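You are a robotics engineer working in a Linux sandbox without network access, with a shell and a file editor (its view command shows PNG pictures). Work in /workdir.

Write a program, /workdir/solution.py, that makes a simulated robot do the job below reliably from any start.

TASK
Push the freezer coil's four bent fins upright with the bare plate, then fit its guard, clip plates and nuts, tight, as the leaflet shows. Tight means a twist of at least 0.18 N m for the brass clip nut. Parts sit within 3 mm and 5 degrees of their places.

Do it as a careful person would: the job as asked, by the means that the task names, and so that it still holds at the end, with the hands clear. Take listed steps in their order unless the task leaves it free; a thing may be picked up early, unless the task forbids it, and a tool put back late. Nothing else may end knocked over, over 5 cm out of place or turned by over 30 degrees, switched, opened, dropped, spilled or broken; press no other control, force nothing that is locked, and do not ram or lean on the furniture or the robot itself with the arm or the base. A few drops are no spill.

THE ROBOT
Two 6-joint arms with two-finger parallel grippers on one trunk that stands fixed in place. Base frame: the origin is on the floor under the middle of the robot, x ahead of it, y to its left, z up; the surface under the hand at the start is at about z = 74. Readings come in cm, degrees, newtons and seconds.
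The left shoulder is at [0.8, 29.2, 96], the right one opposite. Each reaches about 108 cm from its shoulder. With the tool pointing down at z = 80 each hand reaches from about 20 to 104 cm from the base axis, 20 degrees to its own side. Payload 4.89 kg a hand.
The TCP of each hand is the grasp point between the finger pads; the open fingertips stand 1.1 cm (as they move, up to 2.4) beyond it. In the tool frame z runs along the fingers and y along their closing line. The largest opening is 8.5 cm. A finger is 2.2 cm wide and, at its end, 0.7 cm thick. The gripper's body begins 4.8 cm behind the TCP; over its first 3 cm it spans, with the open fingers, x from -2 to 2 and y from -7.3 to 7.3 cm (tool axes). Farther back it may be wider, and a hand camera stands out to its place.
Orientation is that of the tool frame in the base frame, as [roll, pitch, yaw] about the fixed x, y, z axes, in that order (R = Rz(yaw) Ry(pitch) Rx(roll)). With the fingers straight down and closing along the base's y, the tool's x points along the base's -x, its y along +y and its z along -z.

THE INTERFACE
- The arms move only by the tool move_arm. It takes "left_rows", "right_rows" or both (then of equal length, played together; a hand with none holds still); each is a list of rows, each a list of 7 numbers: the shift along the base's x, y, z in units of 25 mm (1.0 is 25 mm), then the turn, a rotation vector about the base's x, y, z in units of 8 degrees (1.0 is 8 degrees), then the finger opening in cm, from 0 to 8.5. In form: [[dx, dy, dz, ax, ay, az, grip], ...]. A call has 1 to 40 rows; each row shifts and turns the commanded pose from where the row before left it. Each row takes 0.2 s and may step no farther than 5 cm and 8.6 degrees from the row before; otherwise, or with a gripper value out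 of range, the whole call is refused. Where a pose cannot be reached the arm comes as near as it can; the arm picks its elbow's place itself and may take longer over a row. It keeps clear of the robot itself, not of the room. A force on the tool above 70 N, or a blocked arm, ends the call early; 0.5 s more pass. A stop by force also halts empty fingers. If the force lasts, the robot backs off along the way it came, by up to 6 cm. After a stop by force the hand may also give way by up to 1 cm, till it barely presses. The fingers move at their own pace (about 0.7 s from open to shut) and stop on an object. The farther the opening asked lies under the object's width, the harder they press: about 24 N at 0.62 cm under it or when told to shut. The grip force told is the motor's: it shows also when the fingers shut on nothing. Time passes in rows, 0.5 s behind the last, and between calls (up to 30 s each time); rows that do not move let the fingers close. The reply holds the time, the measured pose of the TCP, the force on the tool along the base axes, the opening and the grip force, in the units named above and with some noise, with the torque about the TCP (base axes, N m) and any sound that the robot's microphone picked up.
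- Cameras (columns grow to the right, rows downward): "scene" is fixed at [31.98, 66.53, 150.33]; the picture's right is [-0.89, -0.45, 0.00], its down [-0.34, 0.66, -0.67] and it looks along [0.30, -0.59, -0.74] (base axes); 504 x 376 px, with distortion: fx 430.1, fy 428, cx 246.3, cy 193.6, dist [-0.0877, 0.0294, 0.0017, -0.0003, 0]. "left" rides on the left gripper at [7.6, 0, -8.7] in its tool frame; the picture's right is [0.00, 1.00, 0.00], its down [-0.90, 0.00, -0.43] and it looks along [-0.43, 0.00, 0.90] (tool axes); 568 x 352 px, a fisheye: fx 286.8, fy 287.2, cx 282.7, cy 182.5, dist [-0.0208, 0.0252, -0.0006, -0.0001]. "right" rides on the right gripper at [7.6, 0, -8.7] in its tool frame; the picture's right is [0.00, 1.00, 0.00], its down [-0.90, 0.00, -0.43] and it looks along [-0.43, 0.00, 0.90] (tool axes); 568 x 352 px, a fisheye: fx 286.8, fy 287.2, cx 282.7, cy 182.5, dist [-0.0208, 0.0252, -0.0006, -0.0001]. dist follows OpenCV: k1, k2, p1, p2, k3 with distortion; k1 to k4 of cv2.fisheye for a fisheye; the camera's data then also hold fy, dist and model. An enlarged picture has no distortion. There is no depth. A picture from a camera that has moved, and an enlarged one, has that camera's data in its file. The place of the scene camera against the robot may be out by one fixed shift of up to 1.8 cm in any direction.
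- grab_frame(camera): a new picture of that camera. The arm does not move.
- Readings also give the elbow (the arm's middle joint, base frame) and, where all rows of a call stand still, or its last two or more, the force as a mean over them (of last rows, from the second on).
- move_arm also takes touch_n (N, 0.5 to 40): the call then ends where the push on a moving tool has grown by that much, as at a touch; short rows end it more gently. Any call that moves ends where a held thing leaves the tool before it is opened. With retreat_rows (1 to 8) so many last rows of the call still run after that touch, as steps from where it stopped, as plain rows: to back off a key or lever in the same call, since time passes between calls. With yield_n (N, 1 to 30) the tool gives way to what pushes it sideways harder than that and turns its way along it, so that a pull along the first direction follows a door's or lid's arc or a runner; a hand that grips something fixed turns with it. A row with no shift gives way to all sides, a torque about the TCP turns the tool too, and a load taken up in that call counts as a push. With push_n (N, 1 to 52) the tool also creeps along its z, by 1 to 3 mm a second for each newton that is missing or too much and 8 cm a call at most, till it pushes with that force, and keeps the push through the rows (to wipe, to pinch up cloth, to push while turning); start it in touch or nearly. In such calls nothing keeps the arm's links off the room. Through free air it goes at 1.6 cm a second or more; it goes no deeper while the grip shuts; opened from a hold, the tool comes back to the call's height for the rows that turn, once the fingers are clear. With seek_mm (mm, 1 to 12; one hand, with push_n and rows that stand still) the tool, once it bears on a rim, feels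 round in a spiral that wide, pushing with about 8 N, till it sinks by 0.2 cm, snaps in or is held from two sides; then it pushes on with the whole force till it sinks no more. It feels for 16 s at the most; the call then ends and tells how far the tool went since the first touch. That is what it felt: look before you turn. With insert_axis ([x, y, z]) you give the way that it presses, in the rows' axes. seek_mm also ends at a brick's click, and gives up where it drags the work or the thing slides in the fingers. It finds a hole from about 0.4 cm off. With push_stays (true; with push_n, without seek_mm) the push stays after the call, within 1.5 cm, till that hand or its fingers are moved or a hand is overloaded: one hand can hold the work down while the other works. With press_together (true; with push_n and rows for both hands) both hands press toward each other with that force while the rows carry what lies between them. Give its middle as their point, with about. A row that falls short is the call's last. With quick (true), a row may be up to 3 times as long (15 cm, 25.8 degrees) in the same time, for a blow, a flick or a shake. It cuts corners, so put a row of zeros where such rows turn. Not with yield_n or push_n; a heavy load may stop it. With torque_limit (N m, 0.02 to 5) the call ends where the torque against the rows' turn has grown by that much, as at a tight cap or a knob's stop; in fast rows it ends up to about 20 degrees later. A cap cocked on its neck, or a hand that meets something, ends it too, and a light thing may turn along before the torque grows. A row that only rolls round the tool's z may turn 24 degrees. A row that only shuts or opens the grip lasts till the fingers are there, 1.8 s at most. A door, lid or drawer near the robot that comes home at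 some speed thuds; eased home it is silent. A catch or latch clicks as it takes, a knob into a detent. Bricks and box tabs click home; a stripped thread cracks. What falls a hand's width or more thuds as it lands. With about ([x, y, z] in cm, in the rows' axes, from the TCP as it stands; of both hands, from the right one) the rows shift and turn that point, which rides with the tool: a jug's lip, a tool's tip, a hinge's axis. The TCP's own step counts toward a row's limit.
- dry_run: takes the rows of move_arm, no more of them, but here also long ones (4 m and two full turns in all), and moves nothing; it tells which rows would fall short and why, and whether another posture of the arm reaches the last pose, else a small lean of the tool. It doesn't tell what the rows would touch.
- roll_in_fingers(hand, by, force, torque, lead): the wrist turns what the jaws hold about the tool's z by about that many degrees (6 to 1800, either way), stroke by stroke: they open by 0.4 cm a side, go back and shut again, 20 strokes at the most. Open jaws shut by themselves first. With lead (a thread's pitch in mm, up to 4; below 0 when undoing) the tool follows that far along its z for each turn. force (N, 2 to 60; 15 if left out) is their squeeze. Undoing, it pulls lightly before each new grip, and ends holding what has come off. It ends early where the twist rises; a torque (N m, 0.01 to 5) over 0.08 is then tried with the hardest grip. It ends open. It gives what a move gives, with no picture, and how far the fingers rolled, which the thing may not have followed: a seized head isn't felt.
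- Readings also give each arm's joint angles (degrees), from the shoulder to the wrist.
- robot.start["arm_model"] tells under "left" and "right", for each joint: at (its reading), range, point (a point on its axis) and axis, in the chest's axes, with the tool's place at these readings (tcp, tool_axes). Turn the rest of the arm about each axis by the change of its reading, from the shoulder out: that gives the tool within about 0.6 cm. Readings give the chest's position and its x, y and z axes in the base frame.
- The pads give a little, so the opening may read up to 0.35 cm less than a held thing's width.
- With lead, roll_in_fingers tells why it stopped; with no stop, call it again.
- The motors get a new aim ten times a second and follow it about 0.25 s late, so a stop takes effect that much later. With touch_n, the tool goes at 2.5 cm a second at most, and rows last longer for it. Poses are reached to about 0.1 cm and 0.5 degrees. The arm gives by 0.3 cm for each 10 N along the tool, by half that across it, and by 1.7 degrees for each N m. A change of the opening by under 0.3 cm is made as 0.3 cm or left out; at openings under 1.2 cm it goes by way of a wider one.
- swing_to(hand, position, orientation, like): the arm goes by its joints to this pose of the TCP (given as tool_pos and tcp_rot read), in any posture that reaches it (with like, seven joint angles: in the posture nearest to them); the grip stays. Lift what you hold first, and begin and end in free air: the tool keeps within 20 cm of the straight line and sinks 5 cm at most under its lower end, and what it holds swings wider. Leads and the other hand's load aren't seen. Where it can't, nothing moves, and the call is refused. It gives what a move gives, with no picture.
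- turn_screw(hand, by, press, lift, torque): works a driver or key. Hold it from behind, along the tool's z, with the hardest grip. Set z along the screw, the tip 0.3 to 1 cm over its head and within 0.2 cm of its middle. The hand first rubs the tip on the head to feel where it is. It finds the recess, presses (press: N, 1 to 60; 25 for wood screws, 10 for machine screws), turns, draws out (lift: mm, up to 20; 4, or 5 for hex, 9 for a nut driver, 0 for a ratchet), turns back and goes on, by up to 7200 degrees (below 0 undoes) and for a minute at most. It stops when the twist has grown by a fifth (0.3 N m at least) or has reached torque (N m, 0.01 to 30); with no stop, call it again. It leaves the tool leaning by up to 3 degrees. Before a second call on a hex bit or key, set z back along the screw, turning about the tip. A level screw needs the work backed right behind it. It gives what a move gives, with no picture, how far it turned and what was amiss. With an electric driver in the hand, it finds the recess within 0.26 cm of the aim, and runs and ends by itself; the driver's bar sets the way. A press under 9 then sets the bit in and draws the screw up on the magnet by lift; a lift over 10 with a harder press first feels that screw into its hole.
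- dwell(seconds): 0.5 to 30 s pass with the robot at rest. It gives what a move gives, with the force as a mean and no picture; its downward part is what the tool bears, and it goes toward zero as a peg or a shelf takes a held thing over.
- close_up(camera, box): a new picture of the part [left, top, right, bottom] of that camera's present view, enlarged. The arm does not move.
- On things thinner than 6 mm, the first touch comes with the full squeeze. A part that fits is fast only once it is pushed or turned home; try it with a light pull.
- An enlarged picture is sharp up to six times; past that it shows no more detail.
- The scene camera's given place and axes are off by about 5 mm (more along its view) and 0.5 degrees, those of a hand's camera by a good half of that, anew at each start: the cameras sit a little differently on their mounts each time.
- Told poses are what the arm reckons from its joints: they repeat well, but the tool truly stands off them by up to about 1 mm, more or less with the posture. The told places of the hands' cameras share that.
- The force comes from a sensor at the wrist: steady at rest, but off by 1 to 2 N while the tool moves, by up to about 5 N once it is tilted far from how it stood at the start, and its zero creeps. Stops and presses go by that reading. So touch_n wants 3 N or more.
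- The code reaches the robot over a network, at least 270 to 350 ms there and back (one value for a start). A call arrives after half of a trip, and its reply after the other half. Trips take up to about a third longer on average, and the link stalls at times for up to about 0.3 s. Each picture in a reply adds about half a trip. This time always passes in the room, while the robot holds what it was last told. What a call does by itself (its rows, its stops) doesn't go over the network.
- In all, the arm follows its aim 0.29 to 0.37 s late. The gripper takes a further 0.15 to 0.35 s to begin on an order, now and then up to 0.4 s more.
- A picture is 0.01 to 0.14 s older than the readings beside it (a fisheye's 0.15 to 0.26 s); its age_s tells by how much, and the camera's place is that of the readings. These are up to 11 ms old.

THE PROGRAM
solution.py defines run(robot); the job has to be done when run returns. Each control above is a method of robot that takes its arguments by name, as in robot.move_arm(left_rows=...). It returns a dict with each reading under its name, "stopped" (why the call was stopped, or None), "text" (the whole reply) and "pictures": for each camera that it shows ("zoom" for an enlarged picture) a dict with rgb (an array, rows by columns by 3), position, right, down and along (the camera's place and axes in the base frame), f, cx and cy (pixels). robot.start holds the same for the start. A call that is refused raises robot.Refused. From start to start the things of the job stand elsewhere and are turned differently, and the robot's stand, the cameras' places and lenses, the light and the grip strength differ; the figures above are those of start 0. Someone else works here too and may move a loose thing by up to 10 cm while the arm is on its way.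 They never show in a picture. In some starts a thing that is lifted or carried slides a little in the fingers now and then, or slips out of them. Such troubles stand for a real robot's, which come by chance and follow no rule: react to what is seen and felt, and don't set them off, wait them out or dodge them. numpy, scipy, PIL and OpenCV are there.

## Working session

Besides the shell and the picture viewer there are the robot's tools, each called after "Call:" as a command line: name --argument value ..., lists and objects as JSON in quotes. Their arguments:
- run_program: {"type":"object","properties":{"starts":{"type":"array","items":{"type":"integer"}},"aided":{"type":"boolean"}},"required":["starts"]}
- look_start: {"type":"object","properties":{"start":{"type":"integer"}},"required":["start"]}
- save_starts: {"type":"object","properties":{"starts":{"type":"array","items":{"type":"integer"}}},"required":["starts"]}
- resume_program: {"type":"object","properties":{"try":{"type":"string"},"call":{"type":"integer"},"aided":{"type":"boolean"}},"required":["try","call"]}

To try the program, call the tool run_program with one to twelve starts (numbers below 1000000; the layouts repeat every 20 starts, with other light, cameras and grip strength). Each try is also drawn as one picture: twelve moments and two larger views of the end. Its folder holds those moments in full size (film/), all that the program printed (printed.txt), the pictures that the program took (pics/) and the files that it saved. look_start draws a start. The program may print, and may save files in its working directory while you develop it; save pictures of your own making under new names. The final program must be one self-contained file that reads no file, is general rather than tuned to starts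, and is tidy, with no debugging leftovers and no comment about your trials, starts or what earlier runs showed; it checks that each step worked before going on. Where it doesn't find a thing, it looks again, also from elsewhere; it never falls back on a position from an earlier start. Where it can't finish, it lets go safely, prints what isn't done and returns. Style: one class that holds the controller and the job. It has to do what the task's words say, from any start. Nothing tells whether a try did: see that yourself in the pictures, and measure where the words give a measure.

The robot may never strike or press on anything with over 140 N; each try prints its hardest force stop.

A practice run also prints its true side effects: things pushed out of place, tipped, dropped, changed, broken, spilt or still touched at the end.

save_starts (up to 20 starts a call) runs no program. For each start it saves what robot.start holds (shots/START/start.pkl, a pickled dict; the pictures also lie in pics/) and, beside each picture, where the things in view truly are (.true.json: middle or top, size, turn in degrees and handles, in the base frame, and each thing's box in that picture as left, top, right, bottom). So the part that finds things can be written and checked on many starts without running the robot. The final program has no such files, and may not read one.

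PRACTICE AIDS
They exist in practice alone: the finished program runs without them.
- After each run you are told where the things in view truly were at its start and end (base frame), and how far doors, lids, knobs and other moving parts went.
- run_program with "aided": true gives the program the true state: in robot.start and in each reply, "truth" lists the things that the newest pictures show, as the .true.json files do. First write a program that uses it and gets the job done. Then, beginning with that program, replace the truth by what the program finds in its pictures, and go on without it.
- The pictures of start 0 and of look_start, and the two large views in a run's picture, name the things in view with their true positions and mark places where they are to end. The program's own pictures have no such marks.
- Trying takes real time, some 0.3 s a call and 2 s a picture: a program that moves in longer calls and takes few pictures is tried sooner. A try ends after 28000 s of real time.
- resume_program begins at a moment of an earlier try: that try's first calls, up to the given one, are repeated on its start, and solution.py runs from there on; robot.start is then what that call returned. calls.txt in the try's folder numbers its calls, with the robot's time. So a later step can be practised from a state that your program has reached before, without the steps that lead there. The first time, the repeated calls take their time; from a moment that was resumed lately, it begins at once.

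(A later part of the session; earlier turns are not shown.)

```bash
cd /workdir; wc -l dev/*.py dev/*.sh; cat dev/p1_head.py
```

```text
   60 dev/ba.py
   39 dev/base.py
   44 dev/hook.py
   15 dev/mont.py
   53 dev/off.py
  169 dev/p1_head.py
  168 dev/p2_motion.py
  202 dev/p3_vision.py
   45 dev/p4_coil.py
  111 dev/p5_fins.py
   76 dev/p6_parts.py
  202 dev/p7_nuts.py
   14 dev/p8_job.py
    8 dev/truth.py
   70 dev/vis.py
    5 dev/build.sh
    3 dev/lg.sh
 1284 total
"""Straightens a freezer coil's fins, then fits its guard, clip plates and nuts.

Lengths are in cm and angles in degrees. Poses are 4 x 4 matrices. Things are found by
matching their outlines in the pictures of the hand cameras.
"""
from itertools import chain

import cv2
import numpy as np
from numpy.linalg import inv, norm
from scipy.ndimage import gaussian_filter1d
from scipy.optimize import least_squares
from scipy.spatial.transform import Rotation


def frame(x=0.0, y=0.0, z=0.0, yaw=0.0, pitch=0.0, roll=0.0):
    pose = np.eye(4)
    pose[:3, :3] = Rotation.from_euler("xyz", [roll, pitch, yaw], degrees=True).as_matrix()
    pose[:3, 3] = x, y, z
    return pose


def nudge(step):
    """The pose made of a shift and a rotation vector."""
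    pose = np.eye(4)
    pose[:3, :3] = cv2.Rodrigues(np.radians(step[3:6]))[0]
    pose[:3, 3] = step[:3]
    return pose


def carry(pose, points):
    return np.asarray(points, float) @ pose[:3, :3].T + pose[:3, 3]


def turn_of(pose):
    return Rotation.from_matrix(pose[:3, :3]).as_rotvec(degrees=True)


def yaw_of(pose):
    return np.degrees(np.arctan2(-pose[0, 1], pose[1, 1]))


def tilt_of(pose):
    return np.degrees(np.arccos(np.clip(pose[2, 2], -1, 1)))


def wrap(angle):
    return (angle + 180) % 360 - 180


def outline(*paths, piece=1.0, wire=0.0):
    """Short pieces along paths, a row each: start, end, and the wire's width (0 for an edge)."""
    rows = []
    for path in paths:
        for start, end in zip(path, path[1:]):
            count = max(1, round(norm(np.subtract(end, start)) / piece))
            stops = np.linspace(start, end, count + 1)
            rows += [[*a, *b, wire] for a, b in zip(stops, stops[1:])]
    return np.array(rows)


def rectangle(x, y):
    return [(-x, -y, 0), (x, -y, 0), (x, y, 0), (-x, y, 0), (-x, -y, 0)]


def ring(radius, z, sides=24):
    angles = np.linspace(0, 2 * np.pi, sides + 1)
    return [(radius * np.cos(a), radius * np.sin(a), z) for a in angles]


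DOWN = np.diag([-1.0, 1.0, -1.0, 1.0])
CAMERA = np.array([7.6, 0.0, -8.7])
SIDES = {"left": 1, "right": -1}
ARM_BASES = {"left": np.array([6.0, 42.0, 96.0]), "right": np.array([6.0, -42.0, 96.0])}
ARM_REACH = 81.2

# Balls (x, y, z, radius) round the hand, in the tool frame; a finger's y counts from its pad.
FINGER_BALLS = np.array([(x, 0.35, z, 0.5) for x in (-0.75, 0, 0.75) for z in (2.1, 1.2)]
                        + [(x, 0.65, z, 0.85) for x in (-0.5, 0.5) for z in (0, -1.2)]
                        + [(x, y, z, 1.1) for x in (-1.1, 1.1)
                           for y, z in ((1.6, -2.2), (2.7, -2.6), (3.2, -4.1), (3.7, -5.7), (4.2, -7.3))])
BODY_BALLS = np.array([(0, y, z, 2.7) for y in (-2.4, 0, 2.4) for z in (-6.6, -9)]
                      + [(0, 0, z, 4.6) for z in (-13, -17, -21)] + [(-4.2, 0, -10, 3), (5, 0, -11, 2.5), (8.1, 0, -9.9, 3)])

# The coil's frame lies in the top of its flanges, x along the fins and away from the robot.
FLANGE_HEIGHT = 81.9
FIN_TOP = -0.35
FLANGES = outline(*[[(-10.75, s * 8.13, 0), (10.75, s * 8.13, 0), (10.75, s * 15.15, 0),
                     (-10.75, s * 15.15, 0), (-10.75, s * 8.13, 0)] for s in (1, -1)], piece=1.2)
FINS = outline(*[[(-8, y, FIN_TOP), (8, y, FIN_TOP)] for y in (-7, -6, -4, -3, -1, 0, 2, 3, 4, 6, 7)],
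               piece=2.7, wire=0.07)
COIL = np.vstack([FLANGES, FINS])
BOARD_TOP = -7.03
BENCH_TOP = -7.9
# Boxes (lowest and highest corner) round what stands on the bench, in the coil's frame.
OBSTACLES = np.array([[(-23, -90, -20), (70, 90, BENCH_TOP)],
                      [(-17, -36, -8), (12, 36, BOARD_TOP)],
                      [(-10.75, -15.15, -8), (10.75, 15.15, 0.4)],
                      [(-2.3, -0.3, 0), (2.3, 0.3, 2.7)],              # the guard's tab
                      [(-4.45, -22.5, -8), (10.5, -20.5, -3.8)],       # the clip plates' stands
                      [(-4.45, -31.5, -8), (10.5, -29.5, -3.8)],
                      [(-14.5, -31.9, -8), (-8.5, -29.1, -3.45)],      # the bare plate and its holder
                      [(-13.8, -30.8, -8), (-9.2, -29.8, 7.4)],
                      [(-30, -90, -8), (30, -41, -4)],                 # the shirts
                      *[[(14 + 0.36 * h, y, -8), (40, 29, h - 3.5)]    # the leaflet, and where it may reach
                        for y in (-19, -27) for h in range(0, 23, 2)]])
OBSTACLE_WEIGHTS = np.r_[np.ones(len(OBSTACLES) - 12), np.full(12, 0.1)]

GUARD = outline(*[[(x, -9.25, 0), (x, 9.25, 0)] for x in np.linspace(-8.55, 8.55, 7)],
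                *[[(-8.55, y, 0), (8.55, y, 0)] for y in (-9.25, -3.55, 3.55, 9.25)],
                *[[(-1.2, s * 9.25, 0), (-1.2, s * 13.57, 0), (1.2, s * 13.57, 0), (1.2, s * 9.25, 0)]
                  for s in (1, -1)], piece=1.4, wire=0.28)

GUARD_SEAT = frame(z=0.14)
GUARD_LOOKOUTS = (frame(0, 31, -6.9), frame(0, 0, 0.14), frame(0, 44, -7.5), frame(-12, 31, -7.2), frame(12, 38, -7.5))

# A clip plate's frame lies under its hole, x towards its bridge.
CLIP = outline([(2.7, -2, 0.1), (-3.78, -2, 0.1), (-4.17, -1.61, 0.1), (-4.17, 1.61, 0.1), (-3.78, 2, 0.1), (2.7, 2, 0.1)],
               *[[(2.75, s * 2.21, 0.1), (3.5, s * 2.21, 0.48), (8.7, s * 2.21, 0.48)] for s in (1, -1)],
               [(9.3, -2.21, 0.1), (10.2, -2.21, 0.1), (10.2, 2.21, 0.1), (9.3, 2.21, 0.1)],
               *[[(x, -2, 0.6), (x, 2, 0.6)] for x in (3.7, 8.5)], ring(0.4, 0.1, 6), piece=0.7)
STANDS = (frame(0, -21.5, -4.1), frame(0, -30.5, -4.1))
STUDS = (frame(-6.15, 12.41), frame(-6.15, -12.41))
CLIP_LOOKOUTS = (frame(0, -26, -4.1), frame(0, -27, BOARD_TOP), frame(-3, -8, 0.1), frame(-3, 8, 0.1),
                 frame(-14, -20, BOARD_TOP), frame(-14, 0, BOARD_TOP), frame(0, 24, BOARD_TOP))

# The bare plate's frame lies in its tip, z along it; its bridge stands out towards y.
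BRIDGE_RISE = 0.38
BARE_PLATE = outline([(-2.0, 0, 7.3), (-2.0, 0, 0.38), (-1.62, 0, 0), (1.62, 0, 0), (2.0, 0, 0.38), (2.0, 0, 7.3)],
                     *[[(s * 2.22, BRIDGE_RISE, 8.5), (s * 2.22, BRIDGE_RISE, 12.7)] for s in (1, -1)],
                     [(-2.22, 0, 13.4), (-2.22, 0, 14.35), (2.22, 0, 14.35), (2.22, 0, 13.4)], piece=0.6)
STANDING_PLATE = BARE_PLATE[np.minimum(BARE_PLATE[:, 2], BARE_PLATE[:, 5]) > 3.4]
SLOT = frame(-11.5, -30.5, -3.45)
SLOT_DEPTH = 3.55
HOLDER = outline(rectangle(3.0, 1.4), rectangle(2.11, 0.14), piece=0.5)
FLAP = outline([(-2.4, 0, FIN_TOP), (2.4, 0, FIN_TOP)], piece=0.6, wire=0.07)
# Each bent flap: its middle along the fin, the fin's place, and the side that it leans to.
FLAPS = ((-4.45, 5, -1), (4.25, 1, 1), (-3.25, -2, 1), (3.55, -5, -1))

# A nut's frame lies in the middle of its head, z away from its collar.
NUT_FOOT = 1.1
NUT_FACE = outline(ring(1.25, 0.6), ring(0.335, 0.6, 12), piece=0.3)
NUT_BACK = outline(ring(1.25, -0.6), ring(0.335, -NUT_FOOT, 12), piece=0.3)
NUT_HULL = np.vstack([ring(1.25, 0.6), ring(1.35, 0.5), ring(1.35, -0.5), ring(1.25, -0.6), ring(0.775, -NUT_FOOT)])
NUT_SEAT = frame(z=0.1 + NUT_FOOT)
NUT_REST = frame(0, -12.41, 0.62 + NUT_FOOT)
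NUT_SIDE_REST = frame(-14, -20, BOARD_TOP + 1.35, pitch=90)
NUT_LOOKOUTS = ((-15, -4), (-13, -24), (5, -29), (17, -26), (-15, 14), (-2, -8), (-2, 10), (-8, -42), (10, -42), (0, 27))
TIGHT = 0.3


class Unfinished(Exception):
    """A step that could not be done."""


class CoilFitter:
    def __init__(self, robot):
        self.robot = robot
        self.state = dict(robot.start)
        self.lens = {hand: robot.start["pictures"][hand] for hand in SIDES}
        self.aim = {hand: self.tool(hand) for hand in SIDES}
        self.grip = {hand: 8.5 for hand in SIDES}
        self.mount = {hand: np.eye(4) for hand in SIDES}
        self.coil = {}          # the coil's pose, as each arm reckons it
        self.bias = {}          # how a single view from above differs from that
        self.cast = np.zeros(3)  # the right camera's colour cast
        self.held = None        # the held thing's pose in the tool frame
        self.origin = None      # where that thing was taken from
```

```bash
cd /workdir; cat dev/p2_motion.py dev/p3_vision.py
```

```text
    # ---- Moving

    def tool(self, hand):
        roll, pitch, yaw = self.state[hand + "_tcp_rot"]
        return frame(*self.state[hand + "_tool_pos"], yaw, pitch, roll)

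    def force(self, hand):
        return np.array(self.state[hand + "_contact_force"])

    def opening(self, hand):
        return self.state[hand + "_opening"]

    def play(self, hand, rows, **options):
        """Plays rows and keeps track of the commanded pose. Returns why they stopped, if they did."""
        aim = self.aim[hand]
        for first in range(0, len(rows), 40):
            batch = [[float(value) for value in row] for row in rows[first:first + 40]]
            self.state = self.robot.move_arm(**{hand + "_rows": batch}, **options)
            for row in np.array(batch):
                aim[:3, 3] += 2.5 * row[:3]
                aim[:3, :3] = nudge(8 * row)[:3, :3] @ aim[:3, :3]
            if self.state["stopped"]:
                break
        tool = self.tool(hand)
        if self.state["stopped"] or norm(tool[:3, 3] - aim[:3, 3]) > 0.12:
            aim[:3, 3] = tool[:3, 3]
        else:
            aim[:3, 3] += 0.2 * (tool[:3, 3] - aim[:3, 3])
        if norm(turn_of(inv(aim) @ tool)) > 0.7:
            aim[:3, :3] = tool[:3, :3]
        return self.state["stopped"]

    def wrist(self, hand, pose):
        """The arm's heading at a tool pose, and points along its wrist from the hand to the forearm."""
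        centre = carry(pose, (0, 0, -24.2))
        x, y, _ = centre - ARM_BASES[hand]
        heading = np.arctan2(y, x) + SIDES[hand] * np.arcsin(min(1, 13.4 / np.hypot(x, y)))
        across = np.array([-np.sin(heading), np.cos(heading), 0])
        ahead = np.cross(pose[:3, 2], across)
        corner = centre - 10 * ahead / norm(ahead)
        return np.degrees(heading), np.array([centre, *[corner + SIDES[hand] * k * across for k in (0, 6.7, 13.4)]])

    def wrist_yaw(self, hand, pose):
        """The arm's heading at a tool pose, and how far the hand is turned from it."""
        heading = self.wrist(hand, pose)[0]
        return heading, wrap(yaw_of(pose) - heading)

    def overreach(self, hand, pose):
        return max(0, norm(self.wrist(hand, pose)[1][-1] - ARM_BASES[hand]) - ARM_REACH)

    def within_reach(self, hand, pose):
        """A pose, drawn towards the arm's base as far as it is out of reach."""
        inward = (ARM_BASES[hand] - pose[:3, 3]) * [1, 1, 0]
        for _ in range(60):
            if self.overreach(hand, pose):
                pose = frame(*0.5 * inward / norm(inward)) @ pose
        return pose

    def overlap(self, hand, centres, radii):
        """How deep the deepest of some balls lies in what stands on the bench."""
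        points = carry(inv(self.coil[hand]), centres)[:, None]
        outside = np.maximum(OBSTACLES[:, 0] - points, points - OBSTACLES[:, 1])
        gaps = norm(np.maximum(outside, 0), axis=2) + np.minimum(outside.max(2), 0)
        return max(0, ((np.reshape(radii, (-1, 1)) - gaps) * OBSTACLE_WEIGHTS).max())

    def crowding(self, hand, pose, opening):
        """How deep the hand and wrist would lie in what stands on the bench."""
        finger = FINGER_BALLS + [0, opening / 2, 0, 0]
        balls = np.vstack([finger, finger * [1, -1, 1, 1], BODY_BALLS])
        return self.overlap(hand, np.vstack([carry(pose, balls[:, :3]), self.wrist(hand, pose)[1]]),
                            np.r_[balls[:, 3], [7.0] * 4])

    def awkwardness(self, hand, pose, opening):
        """A cost for coming to a pose along the fingers: crowding, reach, lean and the wrist's twist."""
        way = [pose @ frame(z=-back) for back in (0, 2, 4)]
        lean = 180 - tilt_of(pose)
        twist = abs(self.wrist_yaw(hand, pose)[1])
        return (10 * max(self.crowding(hand, step, opening) + self.overreach(hand, step) for step in way)
                + (lean / 45) ** 4 + lean / 90 + twist / 900 + max(0, twist - 155))

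    def way(self, hand, start, goal, stride):
        """Poses along the straight way between two; it turns by the side that unwinds the wrist."""
        shift = goal[:3, 3] - start[:3, 3]
        swing = sum(self.wrist_yaw(hand, goal)) - sum(self.wrist_yaw(hand, start))
        tilt = turn_of(inv(frame(yaw=swing) @ start) @ goal)
        count = int(np.ceil(max(norm(shift) / stride, (abs(swing) + norm(tilt)) / 7.5, 1e-3)))
        poses = []
        for share in np.linspace(0, 1, count + 1):
            poses.append(frame(yaw=swing * share) @ start @ nudge(np.r_[0, 0, 0, tilt * share]))
            poses[-1][:3, 3] = start[:3, 3] + share * shift
        return poses

    def rows_to(self, hand, goal, speed):
        way = self.way(hand, self.aim[hand], goal, 0.2 * speed)
        return [[*(b - a)[:3, 3] / 2.5, *turn_of(b @ inv(a)) / 8, self.grip[hand]] for a, b in zip(way, way[1:])]

    def rest(self, hand, count=2):
        return [[0, 0, 0, 0, 0, 0, self.grip[hand]]] * count

    def move(self, hand, goal, speed=15.0, **options):
        return self.play(hand, self.rows_to(hand, goal, speed) + self.rest(hand), **options)

    def shift(self, hand, step, speed=8.0, **options):
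        return self.move(hand, frame(*step) @ self.aim[hand], speed, **options)

    def go(self, hand, goal, speed=15.0):
        """A move through free air that has to arrive."""
        stopped = self.move(hand, goal, speed)
        if norm(self.tool(hand)[:3, 3] - goal[:3, 3]) > 1.0:
            raise Unfinished(f"the {hand} hand did not arrive ({stopped})")

    def travel(self, hand, goal, height=0.0):
        """Goes up to a height that clears what stands on the bench, across, and down."""
        start = self.aim[hand].copy()
        height = max(height, goal[2, 3], start[2, 3])
        for height in np.arange(height, height + 11, 2):
            up, over = (self.within_reach(hand, frame(z=height - pose[2, 3]) @ pose) for pose in (start, goal))
            if hand not in self.coil or not any(self.crowding(hand, pose, self.grip[hand])
                                                for pose in self.way(hand, up, over, 2.0)):
                break
        for pose in (up, over, goal):
            if norm(pose - self.aim[hand]) > 0.01:
                self.go(hand, pose)

    def lower(self, hand, goal, beyond=0.3, speed=1.0):
        """Goes to a pose and a little beyond it, till it touches. Returns how far short it stopped."""
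        self.move(hand, goal @ frame(z=beyond), speed, touch_n=3.5)
        return -(inv(goal) @ self.tool(hand))[2, 3]

    def set_grip(self, hand, opening):
        self.grip[hand] = opening
        self.play(hand, self.rest(hand, 5))

    def pick(self, hand, thing, grasp, width, opening):
        """Goes on along the fingers to a grasp, grips a thing of some width, and lifts it a little."""
        if self.grip[hand] != opening:
            self.set_grip(hand, opening)
        if self.lower(hand, grasp, 0, 2.5) > 0.25:
            raise Unfinished("the fingers met something on their way to a part")
        self.set_grip(hand, max(0.0, width - 0.6))
        self.held, self.origin = inv(self.tool(hand)) @ thing, thing
        self.shift(hand, (0, 0, 2.5), 3)
        if abs(self.opening(hand) - width) > 0.3:
            raise Unfinished("a part was missed or slipped out of the fingers")

    def release(self, hand, opening, back=4.0):
        """Opens the fingers and draws them back."""
        self.set_grip(hand, opening)
        self.held = None
        self.go(hand, self.within_reach(hand, self.aim[hand] @ frame(z=-back)), 5)

    def holding(self, hand):
        return self.held is not None and self.opening(hand) > self.grip[hand] + 0.08

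    def let_go(self, hand):
        """Sets down what the hand may hold where it was taken from, opens, and goes up."""
        if self.holding(hand):
            self.travel(hand, frame(z=3) @ self.origin @ inv(self.held), 89)
            self.move(hand, frame(z=-4) @ self.aim[hand], 1.5, touch_n=3.5)
        if self.held is not None:
            self.set_grip(hand, self.opening(hand) + 1.4)
            self.held = None
        self.move(hand, self.within_reach(hand, frame(z=6) @ self.aim[hand] @ frame(z=-2)), 5)

    def park(self, hand):
        middle = next(iter(self.coil.values()))[1, 3] if self.coil else 0.0
        self.travel(hand, frame(40, middle + SIDES[hand] * 48, 110) @ DOWN, 105)

    # ---- Seeing

    def look(self, hand, points=None):
        """An enlarged picture round some points, or of the camera's whole view."""
        lens = self.lens[hand]
        size = np.array(lens["rgb"].shape[1::-1])
        tool = self.tool(hand)
        box = np.array([[40, 0], size - [40, 0]], float)
        if points is not None:
            camera = tool @ frame(*CAMERA, yaw=90) @ frame(roll=-25.5) @ self.mount[hand]
            rays = carry(inv(camera), points)
            off = np.maximum(norm(rays[:, :2], axis=1, keepdims=True), 1e-6)
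            spots = lens["f"] * np.arctan2(off, rays[:, 2:]) * rays[:, :2] / off + [lens["cx"], lens["cy"]]
            low, high = np.clip([spots.min(0), spots.max(0)], *box)
            half = np.maximum((high - low) / 2 + 4, 30)
            box = np.clip([(low + high) / 2 - half, (low + high) / 2 + half], 0, size)
        picture = self.robot.close_up(camera=hand, box=[int(v) for v in box.ravel()])["pictures"]["zoom"]
        camera = np.eye(4)
        camera[:3] = np.column_stack([picture[key] for key in ("right", "down", "along", "position")])
        camera[:3, :3] = Rotation.from_matrix(camera[:3, :3]).as_matrix()
        return {"hand": hand, "tool": tool, "opening": self.opening(hand), "camera": camera,
                "rgb": picture["rgb"].astype(np.float32), "f": picture["f"],
                "centre": np.array([picture["cx"], picture["cy"]])}

    def view_pose(self, target, distance, yaw=0.0, pitch=0.0, ahead=20.0):
        """The tool pose whose camera has a point at a distance, so many degrees ahead of the tool's z."""
        pose = frame(yaw=yaw, pitch=-pitch) @ DOWN
        ray = np.array([-np.sin(np.radians(ahead)), 0, np.cos(np.radians(ahead))])
        pose[:3, 3] = target - carry(pose, CAMERA + distance * ray)
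        return pose

    def visit(self, hand, points, distance, yaw=0.0, pitch=0.0, ahead=20.0, height=100.0):
        """Takes the camera to some points, its yaw counted from the coil's, and looks at them."""
        goal = self.view_pose(points.mean(0), distance, yaw_of(self.coil[hand]) + yaw, pitch, ahead)
        self.travel(hand, self.within_reach(hand, goal), height)
        return self.look(hand, points)

    def project(self, view, points, mount=None):
        """The pixels of points, and their depths."""
        mount = self.mount[view["hand"]] if mount is None else mount
        rays = carry(inv(view["camera"] @ mount), points)
        depth = np.maximum(rays[..., 2:], 0.1)
        return view["f"] * rays[..., :2] / depth + view["centre"], depth[..., 0]

    def visible(self, view, points):
        """Whether points lie in the picture and clear of the gripper."""
        pixels, _ = self.project(view, points)
        seen = ((pixels > 4) & (pixels < np.array(view["rgb"].shape[1::-1]) - 5)).all(-1)
        into_tool = inv(view["tool"])
        eye = (into_tool @ view["camera"] @ self.mount[view["hand"]])[:3, 3]
        rays = carry(into_tool, points) - eye
        gap = view["opening"] / 2
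        tip = 2.5 - 1.3 * (gap / 4.25) ** 3
        for x in (2.0, 1.1, 0.0, -1.1):
            share = (x - eye[0]) / np.minimum(rays[..., 0], -1e-6)
            y, z = np.abs(eye[1] + share * rays[..., 1]), eye[2] + share * rays[..., 2]
            links = (z < tip - 3.7) & (y > np.interp(z, (-7.3, tip - 3.7), (0.5, gap - 0.15)))
            pads = (z < tip) & (y > gap - 0.15) & (y < gap + 1.4) & (abs(x) < 1.5)
            seen &= ~((share < 1) & (links | pads | (z < -4.6)))
        return seen

    def sample(self, view, pixels):
        flat = pixels.reshape(-1, pixels.shape[-2], 2).astype(np.float32)
        colours = cv2.remap(view["rgb"], flat, None, cv2.INTER_LINEAR, borderMode=cv2.BORDER_REPLICATE)
        return colours.reshape(*pixels.shape[:-1], 3)

    def plan_view(self, view, plane, half, cell):
        """A picture redrawn on a plane (columns along its x), and where it is valid."""
        x, y = np.meshgrid(*[np.arange(-h, h + cell / 2, cell) for h in half])
        points = carry(plane, np.stack([x, y, 0 * x], -1))
        return self.sample(view, self.project(view, points)[0]), self.visible(view, points)

    def directions(self, image, wire):
        """Which way the edges (or bright wires of a width in pixels) run, as doubled-angle vectors."""
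        image = cv2.GaussianBlur(np.log(image + 25), (0, 0), max(0.8, wire / 2))
        if wire:
            grey = image.mean(2) * max(0.8, wire / 2) ** 2 / 4
            xx, yy, xy = (cv2.Sobel(grey, -1, *order) for order in ((2, 0), (0, 2), (1, 1)))
            field = np.dstack([yy - xx, -2 * xy]) * (xx + yy < 0)[..., None]
            return field / (norm(field, axis=2, keepdims=True) + 0.03)
        gx, gy = cv2.Sobel(image, -1, 1, 0) / 8, cv2.Sobel(image, -1, 0, 1) / 8
        field = np.dstack([(gx * gx - gy * gy).mean(2), (2 * gx * gy).mean(2)])
        return field / ((gx * gx + gy * gy).mean(2)[..., None] + 0.04 ** 2)

    def search(self, view, model, plane, half, yaws, cell, count=1):
        """The best places of a flat outline on a plane, as (score, pose)."""
        margin = norm(model[:, :2], axis=1).max() + 2 * cell
        pad = int(np.ceil(margin / cell))
        half = np.ceil(np.array(half) / cell) * cell
        image, valid = self.plan_view(view, plane, half + pad * cell, cell)
        field = self.directions(image, model[0, 6] / cell) * valid[..., None]
        field = cv2.GaussianBlur(field.astype(np.float32), (0, 0), 0.8)
        shares = np.linspace(0.1, 0.9, 9)[:, None, None]
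        scores = []
        for yaw in yaws:
            a, b = carry(frame(yaw=yaw), model[:, :3]), carry(frame(yaw=yaw), model[:, 3:6])
            angle = 2 * np.arctan2(b[:, 1] - a[:, 1], b[:, 0] - a[:, 0])
            weights = -np.column_stack([np.cos(angle), np.sin(angle)]) / (len(model) * len(shares))
            spots = np.rint((a + shares * (b - a)) / cell).astype(int) + pad
            template = np.zeros((2 * pad + 1, 2 * pad + 1, 2), np.float32)
            np.add.at(template, (spots[..., 1], spots[..., 0]), weights)
            scores.append(cv2.matchTemplate(field, template, cv2.TM_CCORR))
        scores, found = np.array(scores), []
        for _ in range(count):
            turn, row, column = np.unravel_index(scores.argmax(), scores.shape)
            place = frame(column * cell - half[0], row * cell - half[1], 0, yaws[turn])
            found.append((scores.max(), plane @ place))
            near = pad // 2 + 1
            scores[:, max(0, row - near):row + near, max(0, column - near):column + near] = -1
        return found

    def trace(self, view, model, pose, reach):
        """Finds each visible piece of an outline within reach (cm) of where the pose puts it.

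        Returns the pieces' middles on the thing, and their pixels, normals and contrasts.
        """
        middles = (model[:, :3] + model[:, 3:6]) / 2
        seen = self.visible(view, carry(pose, middles))
        model, middles = model[seen], middles[seen]
        if not len(model):
            return middles, np.zeros((0, 2)), np.zeros((0, 2)), np.zeros(0)
        a, b = (self.project(view, carry(pose, ends))[0] for ends in (model[:, :3], model[:, 3:6]))
        centres, depth = self.project(view, carry(pose, middles))
        scale = view["f"] / np.median(depth)
        normals = (b - a)[:, ::-1] * [-1, 1] / (norm(b - a, axis=1, keepdims=True) + 1e-9)
        reach = max(reach * scale, 2.0)
        span = np.ceil(reach + 4 + 1.5 * scale * model[:, 6].max())
        steps = np.arange(-span, span + 0.1, 0.5)
        lines = a[:, None] + np.linspace(0.1, 0.9, 7)[:, None] * (b - a)[:, None]
        profiles = self.sample(view, lines[:, :, None] + steps[:, None] * normals[:, None, None]).mean(1)
        answers = 4 * norm(gaussian_filter1d(profiles, 1.8, axis=1, order=1), axis=2)
        for wire in set(model[:, 6]) - {0.0}:
            chosen, width = model[:, 6] == wire, max(1.6, 0.9 * wire * scale)
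            answers[chosen] = -3 * width ** 2 * gaussian_filter1d(profiles[chosen].mean(2), width, order=2)
        peaks = (answers > np.roll(answers, 1, 1)) & (answers >= np.roll(answers, -1, 1)) & (abs(steps) <= reach)
        merit = np.where(peaks, answers, 0) * np.exp(-(steps / reach) ** 2)
        best, each = merit.argmax(1).clip(1, len(steps) - 2), np.arange(len(model))
        before, peak, after = (answers[each, best + k] for k in (-1, 0, 1))
        offsets = steps[best] + 0.25 * (before - after) / np.minimum(before - 2 * peak + after, -1e-6)
        return middles, centres + offsets[:, None] * normals, normals, np.where(merit.max(1) > 0, peak, 0)

    def fit(self, views, model, pose, spread, reaches, calibrate=False):
        """Fits an outline to pictures. Returns its pose and the share of it that was confirmed.

        spread is the doubt about the given pose along and about its own axes. With calibrate
        the camera's seat on the hand is fitted too.
        """
        hand = views[0]["hand"]
        spread, step = np.array(spread, float), np.zeros(6)
        if calibrate:
            spread = np.r_[spread, 0.4, 0.4, 0.4, 0.3, 0.3, 0.3]
            step = np.r_[step, self.mount[hand][:3, 3], turn_of(self.mount[hand])]

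        def misses(step):
            mount = nudge(step[6:]) if calibrate else None
            placed = pose @ nudge(step)
            return np.concatenate([((self.project(view, carry(placed, points), mount)[0] - pixels)
                                    * normals).sum(1) for view, (points, pixels, normals, _) in zip(views, traces)])

        for reach in reaches:
            traces = [self.trace(view, model, pose @ nudge(step), reach) for view in views]
            clear = np.concatenate([trace[3] for trace in traces]) > 8
            if clear.sum() < 6:
                return pose, 0.0
            pixel = norm(views[0]["camera"][:3, 3] - pose[:3, 3]) / views[0]["f"]
            scale = max(0.6, 0.25 * reach / pixel)
            for _ in range(4):
                now = misses(step)
                slopes = np.column_stack([(misses(step + 1e-4 * unit) - now) / 1e-4 for unit in np.eye(len(step))])
                weighted = slopes.T * clear / (scale ** 2 + now ** 2)
                step = step - np.linalg.solve(weighted @ slopes + np.diag(spread ** -2.0),
                                              weighted @ now + step / spread ** 2)
            if calibrate:
                self.mount[hand] = nudge(step[6:])
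        confirmed = clear & (abs(misses(step)) < max(1.2, 0.04 / pixel))
        return pose @ nudge(step), confirmed.sum() / max(len(confirmed), 0.4 * len(model) * len(views))

    def candidates(self, hand, model, lookouts, yaws, cell, least):
        """Yields the poses at which a flat thing is seen, looking at one place after another."""
        for lookout in lookouts:
            plane = self.coil[hand] @ lookout
            view = self.visit(hand, self.corners(plane, model, 14), 40, 0, -10, 12, 100)
            for _, pose in self.search(view, model, plane, (14, 14), yaws, cell, 4):
                pose, share = self.fit([view], model, pose, (1, 1, 0.5, 3, 3, 3), (0.8, 0.5, 0.3, 0.15))
                if share > least:
                    yield pose

    def sight_held(self, hand, model, spread):
        """Corrects the held thing's place in the fingers."""
        pose = self.tool(hand) @ self.held
        view = self.look(hand, self.corners(pose, model))
        pose, share = self.fit([view], model, pose, spread, (0.5, 0.25, 0.1))
        if share < 0.5 or not self.holding(hand):
            raise Unfinished("a part slipped in the fingers")
        self.held = inv(view["tool"]) @ pose

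    def corners(self, pose, model, margin=1.0):
        """Points round an outline, to frame it in a picture."""
        ends = model[:, :6].reshape(-1, 3)
        low, high = ends.min(0) - [margin, margin, 0], ends.max(0) + [margin, margin, 0]
        return carry(pose, np.stack(np.meshgrid(*np.linspace(low, high, 3).T), -1).reshape(-1, 3))
```

```bash
cd /workdir; cat dev/p4_coil.py dev/p5_fins.py dev/p6_parts.py
```

```text
    # ---- The coil

    def spot_coil(self, hand):
        """The coil's rough pose, from high above the bench."""
        for x, y in ((44, 0), (58, 0), (44, 25), (44, -25), (58, 25), (58, -25), (34, 0)):
            self.travel(hand, self.within_reach(hand, frame(x, y, 114) @ DOWN), 105)
            view = self.look(hand)
            plane = frame(x + 14, y, FLANGE_HEIGHT)
            for _, pose in self.search(view, FLANGES, plane, (26, 26), np.arange(-44, 45, 2.0), 0.25, 2):
                near = self.look(hand, self.corners(pose, FLANGES, 2))
                pose, share = self.fit([near], FLANGES, pose, (1, 1, 1, 0.5, 0.5, 2), (0.8, 0.4, 0.2))
                if share > 0.6 and self.fit([near], FINS, pose, [0.05] * 6, (0.15,))[1] > 0.3:
                    return pose
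        raise Unfinished("the coil was not found")

    def survey(self, hand):
        """Measures the coil's pose and the camera's seat from views all round."""
        coil = next(iter(self.coil.values())) if self.coil else self.spot_coil(hand)
        views = []
        for side, yaw, pitch, distance in ((0, 0, 0, 33), (-10, 0, 0, 23), (10, 0, 0, 23), (0, 30, 15, 28),
                                           (0, 85, 0, 30), (0, 0, -18, 30), (0, -85, 0, 30)):
            goal = self.view_pose(carry(coil, (0, side, 0)), distance, yaw_of(coil) + yaw, pitch)
            self.travel(hand, self.within_reach(hand, goal), 94)
            views.append(self.look(hand, self.corners(coil, FLANGES, 1.5)))
            level = frame(*coil[:2, 3], FLANGE_HEIGHT, yaw_of(coil))
            if len(views) == 1:
                level = self.search(views[0], FLANGES, level, (2.5, 2.5), np.arange(-3, 3.1), 0.15)[0][1]
            coil, _ = self.fit(views, FLANGES, level, (1, 1, 0.2, 0.1, 0.1, 1), (0.6, 0.3), True)
        coil, share = self.fit(views, COIL, coil, (1, 1, 0.2, 0.1, 0.1, 1), (0.15, 0.1), True)
        if share < 0.6:
            raise Unfinished(f"the coil could not be measured with the {hand} camera")
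        self.coil[hand] = coil
        self.bias[hand] = inv(self.slide_coil(views[0])[0]) @ coil

    def slide_coil(self, view):
        return self.fit([view], FLANGES, self.coil[view["hand"]], (0.5, 0.5, 0.001, 0.001, 0.001, 1), (0.3, 0.15, 0.1))

    def check_coil(self, hand):
        """Follows the coil if it has shifted since it was measured."""
        coil, share = self.slide_coil(self.visit(hand, self.corners(self.coil[hand], FLANGES, 1.5), 33, height=94))
        if share > 0.5:
            self.coil[hand] = coil @ self.bias[hand]
        else:
            self.survey(hand)

    # ---- The fins

    def take_bare_plate(self):
        standing = self.coil["right"] @ SLOT @ frame(z=-SLOT_DEPTH, roll=-1)
        for _ in range(3):
            points = self.corners(standing, STANDING_PLATE, 1.5)
            views = [self.visit("right", points, 24, yaw, 25, 22, 102) for yaw in (-50, 50)]
            plate, share = self.fit(views, STANDING_PLATE, standing, (0.3, 0.2, 0.1, 2, 1, 1), (0.6, 0.3, 0.15))
            if share < 0.4:
                continue
            grasp = plate @ frame(0, BRIDGE_RISE, 11.1) @ DOWN
            self.travel("right", grasp @ frame(z=-7), 102)
            self.set_grip("right", 2.0)
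            if self.lower("right", grasp, 0, 2.5) < 0.3:
                self.set_grip("right", 0.0)
                if self.opening("right") > 0.08:
                    self.held, self.origin = inv(grasp) @ plate, plate
                    self.shift("right", (0, 0, 4.5), 3)
                    return
                self.set_grip("right", 2.0)
            self.shift("right", (0, 0, 8))
        raise Unfinished("the bare plate could not be picked up")

    def sight_blade(self):
        """Corrects the blade's place across the fingers, from its dark edge-on shape against a flange."""
        plate = self.tool("right") @ self.held
        view = self.look("right", carry(plate, [(-2, y, z) for y in (-1, 1) for z in (-1, 7.5)]))
        grey = cv2.GaussianBlur(np.log(view["rgb"] + 25), (0, 0), 1.2)
        slopes = {"rgb": np.gradient(grey, axis=1)}
        side = np.sign((inv(plate) @ view["camera"] @ self.mount["right"])[1, 3])
        sides = np.array([np.linspace((-2, -0.05 * side, 0.5), (-2, -0.05 * side, 7), 20),
                          np.linspace((-1.5, 0.05 * side, 0), (1.4, 0.05 * side, 0), 20)])
        tries = [frame(0, y, 11, roll=roll) @ frame(z=-11)
                 for y in np.arange(-0.15, 0.16, 0.03) for roll in np.arange(-3, 3.01, 0.06)]
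        pixels, _ = self.project(view, np.array([carry(plate @ step, sides) for step in tries]))
        edges = side * self.sample(slopes, pixels).mean(axis=(2, 3))
        contrast = edges[:, 1] - edges[:, 0]
        self.held = self.held @ tries[contrast.argmax()]
        self.log("blade", contrast.max(), edges[contrast.argmax()], side, tries[contrast.argmax()][:3, 3], self.held[:3, 3], turn_of(self.held @ DOWN))
        pickle.dump(("?", outline(*sides[:, ::19], piece=0.4), view["tool"] @ self.held), open(f'f{view["n"]:03d}.pkl', 'ab'))

    def measure_blade(self):
        """Shows the bare plate to both cameras, over the left flange, to learn how it sits in the fingers."""
        self.travel("right", self.coil["right"] @ frame(-2, 12.6, 2.2, pitch=-10, roll=8) @ inv(self.held))
        self.sight_blade()
        across = self.coil["left"] @ inv(self.coil["right"]) @ self.tool("right")
        view = self.look("left", self.corners(across @ self.held, BARE_PLATE, 2))
        plate, share = self.fit([view], BARE_PLATE, across @ self.held, (0.5, 0.01, 0.5, 0.05, 3, 0.05), (0.8, 0.4, 0.15))
        self.held = inv(across) @ plate
        if share < 0.3:
            raise Unfinished("the bare plate is not in the fingers")

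    def bent_flaps(self):
        """The flaps whose tops the left camera does not see in line with their fins."""
        view = self.look("left", self.corners(self.coil["left"], FINS))
        coil, _ = self.fit([view], FINS, self.coil["left"], [0.1] * 6, (0.2, 0.1))
        bent = []
        for x, y, side in FLAPS:
            flap, share = self.fit([view], FLAP, coil @ frame(x, y), (0.01, 0.3, 0.01, 0.01, 0.01, 0.01), (0.25, 0.1))
            if share < 0.6 or abs((inv(coil) @ flap)[1, 3] - y) > 0.06:
                bent.append((x, y, side))
        return bent

    def push_flap(self, x, y, side, press):
        """Slips the blade in behind a flap, and pushes till it also meets the straight part of the fin."""
        def blade(along, across, z=-1.15):
            return self.coil["right"] @ frame(x - np.sign(x) * along, y + side * across, z) @ inv(self.held)

        self.travel("right", blade(5.2, 0.5, 0.8), 0)
        if self.lower("right", blade(5.2, 0.5), 0, 1.5) < 0.2:
            self.move("right", blade(5.2, 0.92), 1.0)
            if not self.move("right", blade(1.4, 0.92), 1.5, touch_n=4):
                self.move("right", blade(1.4, 0.085 - press), 0.6)
                self.move("right", blade(1.4, 0.5), 1.5)
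        self.shift("right", (0, 0, 3.5), 4)

    def return_bare_plate(self):
        slot = self.coil["right"] @ SLOT
        self.travel("right", slot @ frame(0, 0.8, 1.5) @ inv(self.held), 0)
        view = self.look("right", self.corners(slot, HOLDER))
        slot, _ = self.fit([view], HOLDER, slot, (0.2, 0.2, 0.02, 0.01, 0.01, 0.5), (0.4, 0.2, 0.1))
        for offset in (0, 0.1, -0.1, 0.2, -0.2):
            self.go("right", slot @ frame(0, offset, 0.4) @ inv(self.held), 3)
            if self.lower("right", slot @ frame(0, offset, -0.7) @ inv(self.held), 0) < 0.15:
                if self.lower("right", slot @ frame(0, offset, -SLOT_DEPTH) @ inv(self.held), speed=1.5) < 0.5:
                    self.set_grip("right", 2.0)
                    self.held = None
                    self.shift("right", (0, 0, 9))
                    return
        raise Unfinished("the bare plate did not go back into its slot")

    def straighten_fins(self):
        self.take_bare_plate()
        coil = self.coil["left"]
        self.shift("right", (0, 0, 5))
        watch = self.view_pose(carry(coil, (-1, 12.6, 7)), 38, yaw_of(coil) - 90, 33, 10)
        self.travel("left", self.within_reach("left", watch), 110)
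        bent = FLAPS
        for press in (0.25, 0.33, 0.41):
            for flap in bent:
                self.measure_blade()
                self.push_flap(*flap, press)
            self.measure_blade()
            self.go("right", self.coil["right"] @ frame(-11.5, -24, 2.5) @ inv(self.held))
            bent = self.bent_flaps()
            if not bent:
                break
        self.return_bare_plate()
        if bent:
            raise Unfinished(f"{len(bent)} of the fins are still bent")

    # ---- The guard and the clip plates

    def seated(self, hand, model, seat, distance):
        """Whether the camera sees a part in its seat."""
        view = self.visit(hand, self.corners(seat, model), distance, 0, -10, 12, 90)
        pose, share = self.fit([view], model, seat, (0.5, 0.5, 0.5, 2, 2, 2), (0.5, 0.25, 0.1))
        error = inv(seat) @ pose
        return share > 0.4 and norm(error[:2, 3]) < 0.22 and abs(error[2, 3]) < 0.3 and norm(turn_of(error)) < 2.5

    def set_part(self, hand, model, seat, heights, spread, opening):
        """Carries the held part over its seat, sights it at falling heights, and sets it down."""
        self.sight_held(hand, model, spread)
        self.travel(hand, seat @ frame(z=heights[0]) @ inv(self.held), 88.5)
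        for height in heights[1:]:
            self.sight_held(hand, model, spread)
            self.go(hand, seat @ frame(z=height) @ inv(self.held), 4)
        short = self.lower(hand, seat @ inv(self.held))
        self.log("short", short)
        if short > 0.35:
            self.shift(hand, (0, 0, 1.5), 3)
            raise Unfinished("a part met something above its seat")
        self.release(hand, opening, 5)

    def fit_guard(self):
        self.check_coil("left")
        guard = next(self.candidates("left", GUARD, GUARD_LOOKOUTS, np.arange(-90, 90, 2.0), 0.2, 0.6), None)
        if guard is None:
            raise Unfinished("the guard was not found")
        hold = min((frame(z=2.9, yaw=turn) @ DOWN for turn in (90, -90)),
                   key=lambda hold: self.awkwardness("left", guard @ hold, 2.4))
        self.travel("left", guard @ hold @ frame(z=-6), 95)
        guard, share = self.fit([self.look("left")], GUARD, guard, (1, 1, 0.5, 3, 3, 3), (0.5, 0.25, 0.1))
        if share < 0.7:
            raise Unfinished("the guard is no longer where it was seen")
        self.set_grip("left", 2.4)
        self.go("left", guard @ hold @ frame(z=-3))
        self.pick("left", guard, guard @ hold, 0.4, 2.4)
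        seat = min((self.coil["left"] @ GUARD_SEAT @ frame(yaw=turn) for turn in (0, 180)),
                   key=lambda seat: abs(yaw_of(seat @ hold) - yaw_of(self.aim["left"])))
        self.set_part("left", GUARD, seat, (1.8, 1.1, 1.0), (0.2, 0.5, 0.5, 3, 1, 1), 2.4)
        if not self.seated("left", GUARD, seat, 28):
            raise Unfinished("the guard does not sit in its place")

    def find_clip(self, number):
        """The pose of a clip plate that is not yet on a stud."""
        def close_up(clip):
            view = self.visit("right", self.corners(clip, CLIP, 2), 24, 0, -10, 12, 95)
            clip, share = self.fit([view], CLIP, clip, (0.3, 0.3, 0.2, 1, 1, 3), (0.5, 0.25, 0.1))
            return clip if share > 0.55 else None

        coil = self.coil["right"]
        seen = self.candidates("right", CLIP, CLIP_LOOKOUTS, np.arange(-180, 180, 3.0), 0.15, 0.45)
        for clip in chain([coil @ STANDS[number]], seen):
            if all(norm((inv(coil @ stud) @ clip)[:3, 3]) > 1 for stud in STUDS[:number]):
                clip = close_up(clip)
                if clip is not None:
                    return clip
        raise Unfinished("no loose clip plate was found")

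    def fit_clip(self, number):
        self.check_coil("right")
        clip = self.find_clip(number)
        hold = min((frame(3.7, 0, 2.1, turn) @ DOWN for turn in (0, 180)),
                   key=lambda hold: self.awkwardness("right", clip @ hold, 5.6))
        self.travel("right", clip @ hold @ frame(z=-6))
        clip, share = self.fit([self.look("right", self.corners(clip, CLIP))], CLIP, clip, (0.1, 0.1, 0.05, 0.5, 0.5, 1), (0.3, 0.1))
        if share < 0.5:
            raise Unfinished("a clip plate is no longer where it was seen")
        self.set_grip("right", 5.6)
        self.go("right", clip @ hold @ frame(z=-2))
        self.pick("right", clip, clip @ hold, 4.4, 5.6)
        seat = self.coil["right"] @ STUDS[number]
        self.set_part("right", CLIP, seat, (2.0, 1.4), (0.3, 0.1, 0.3, 1, 4, 1), 4.9)
        if not self.seated("right", CLIP, seat, 22):
            raise Unfinished("a clip plate does not sit in its place")
```

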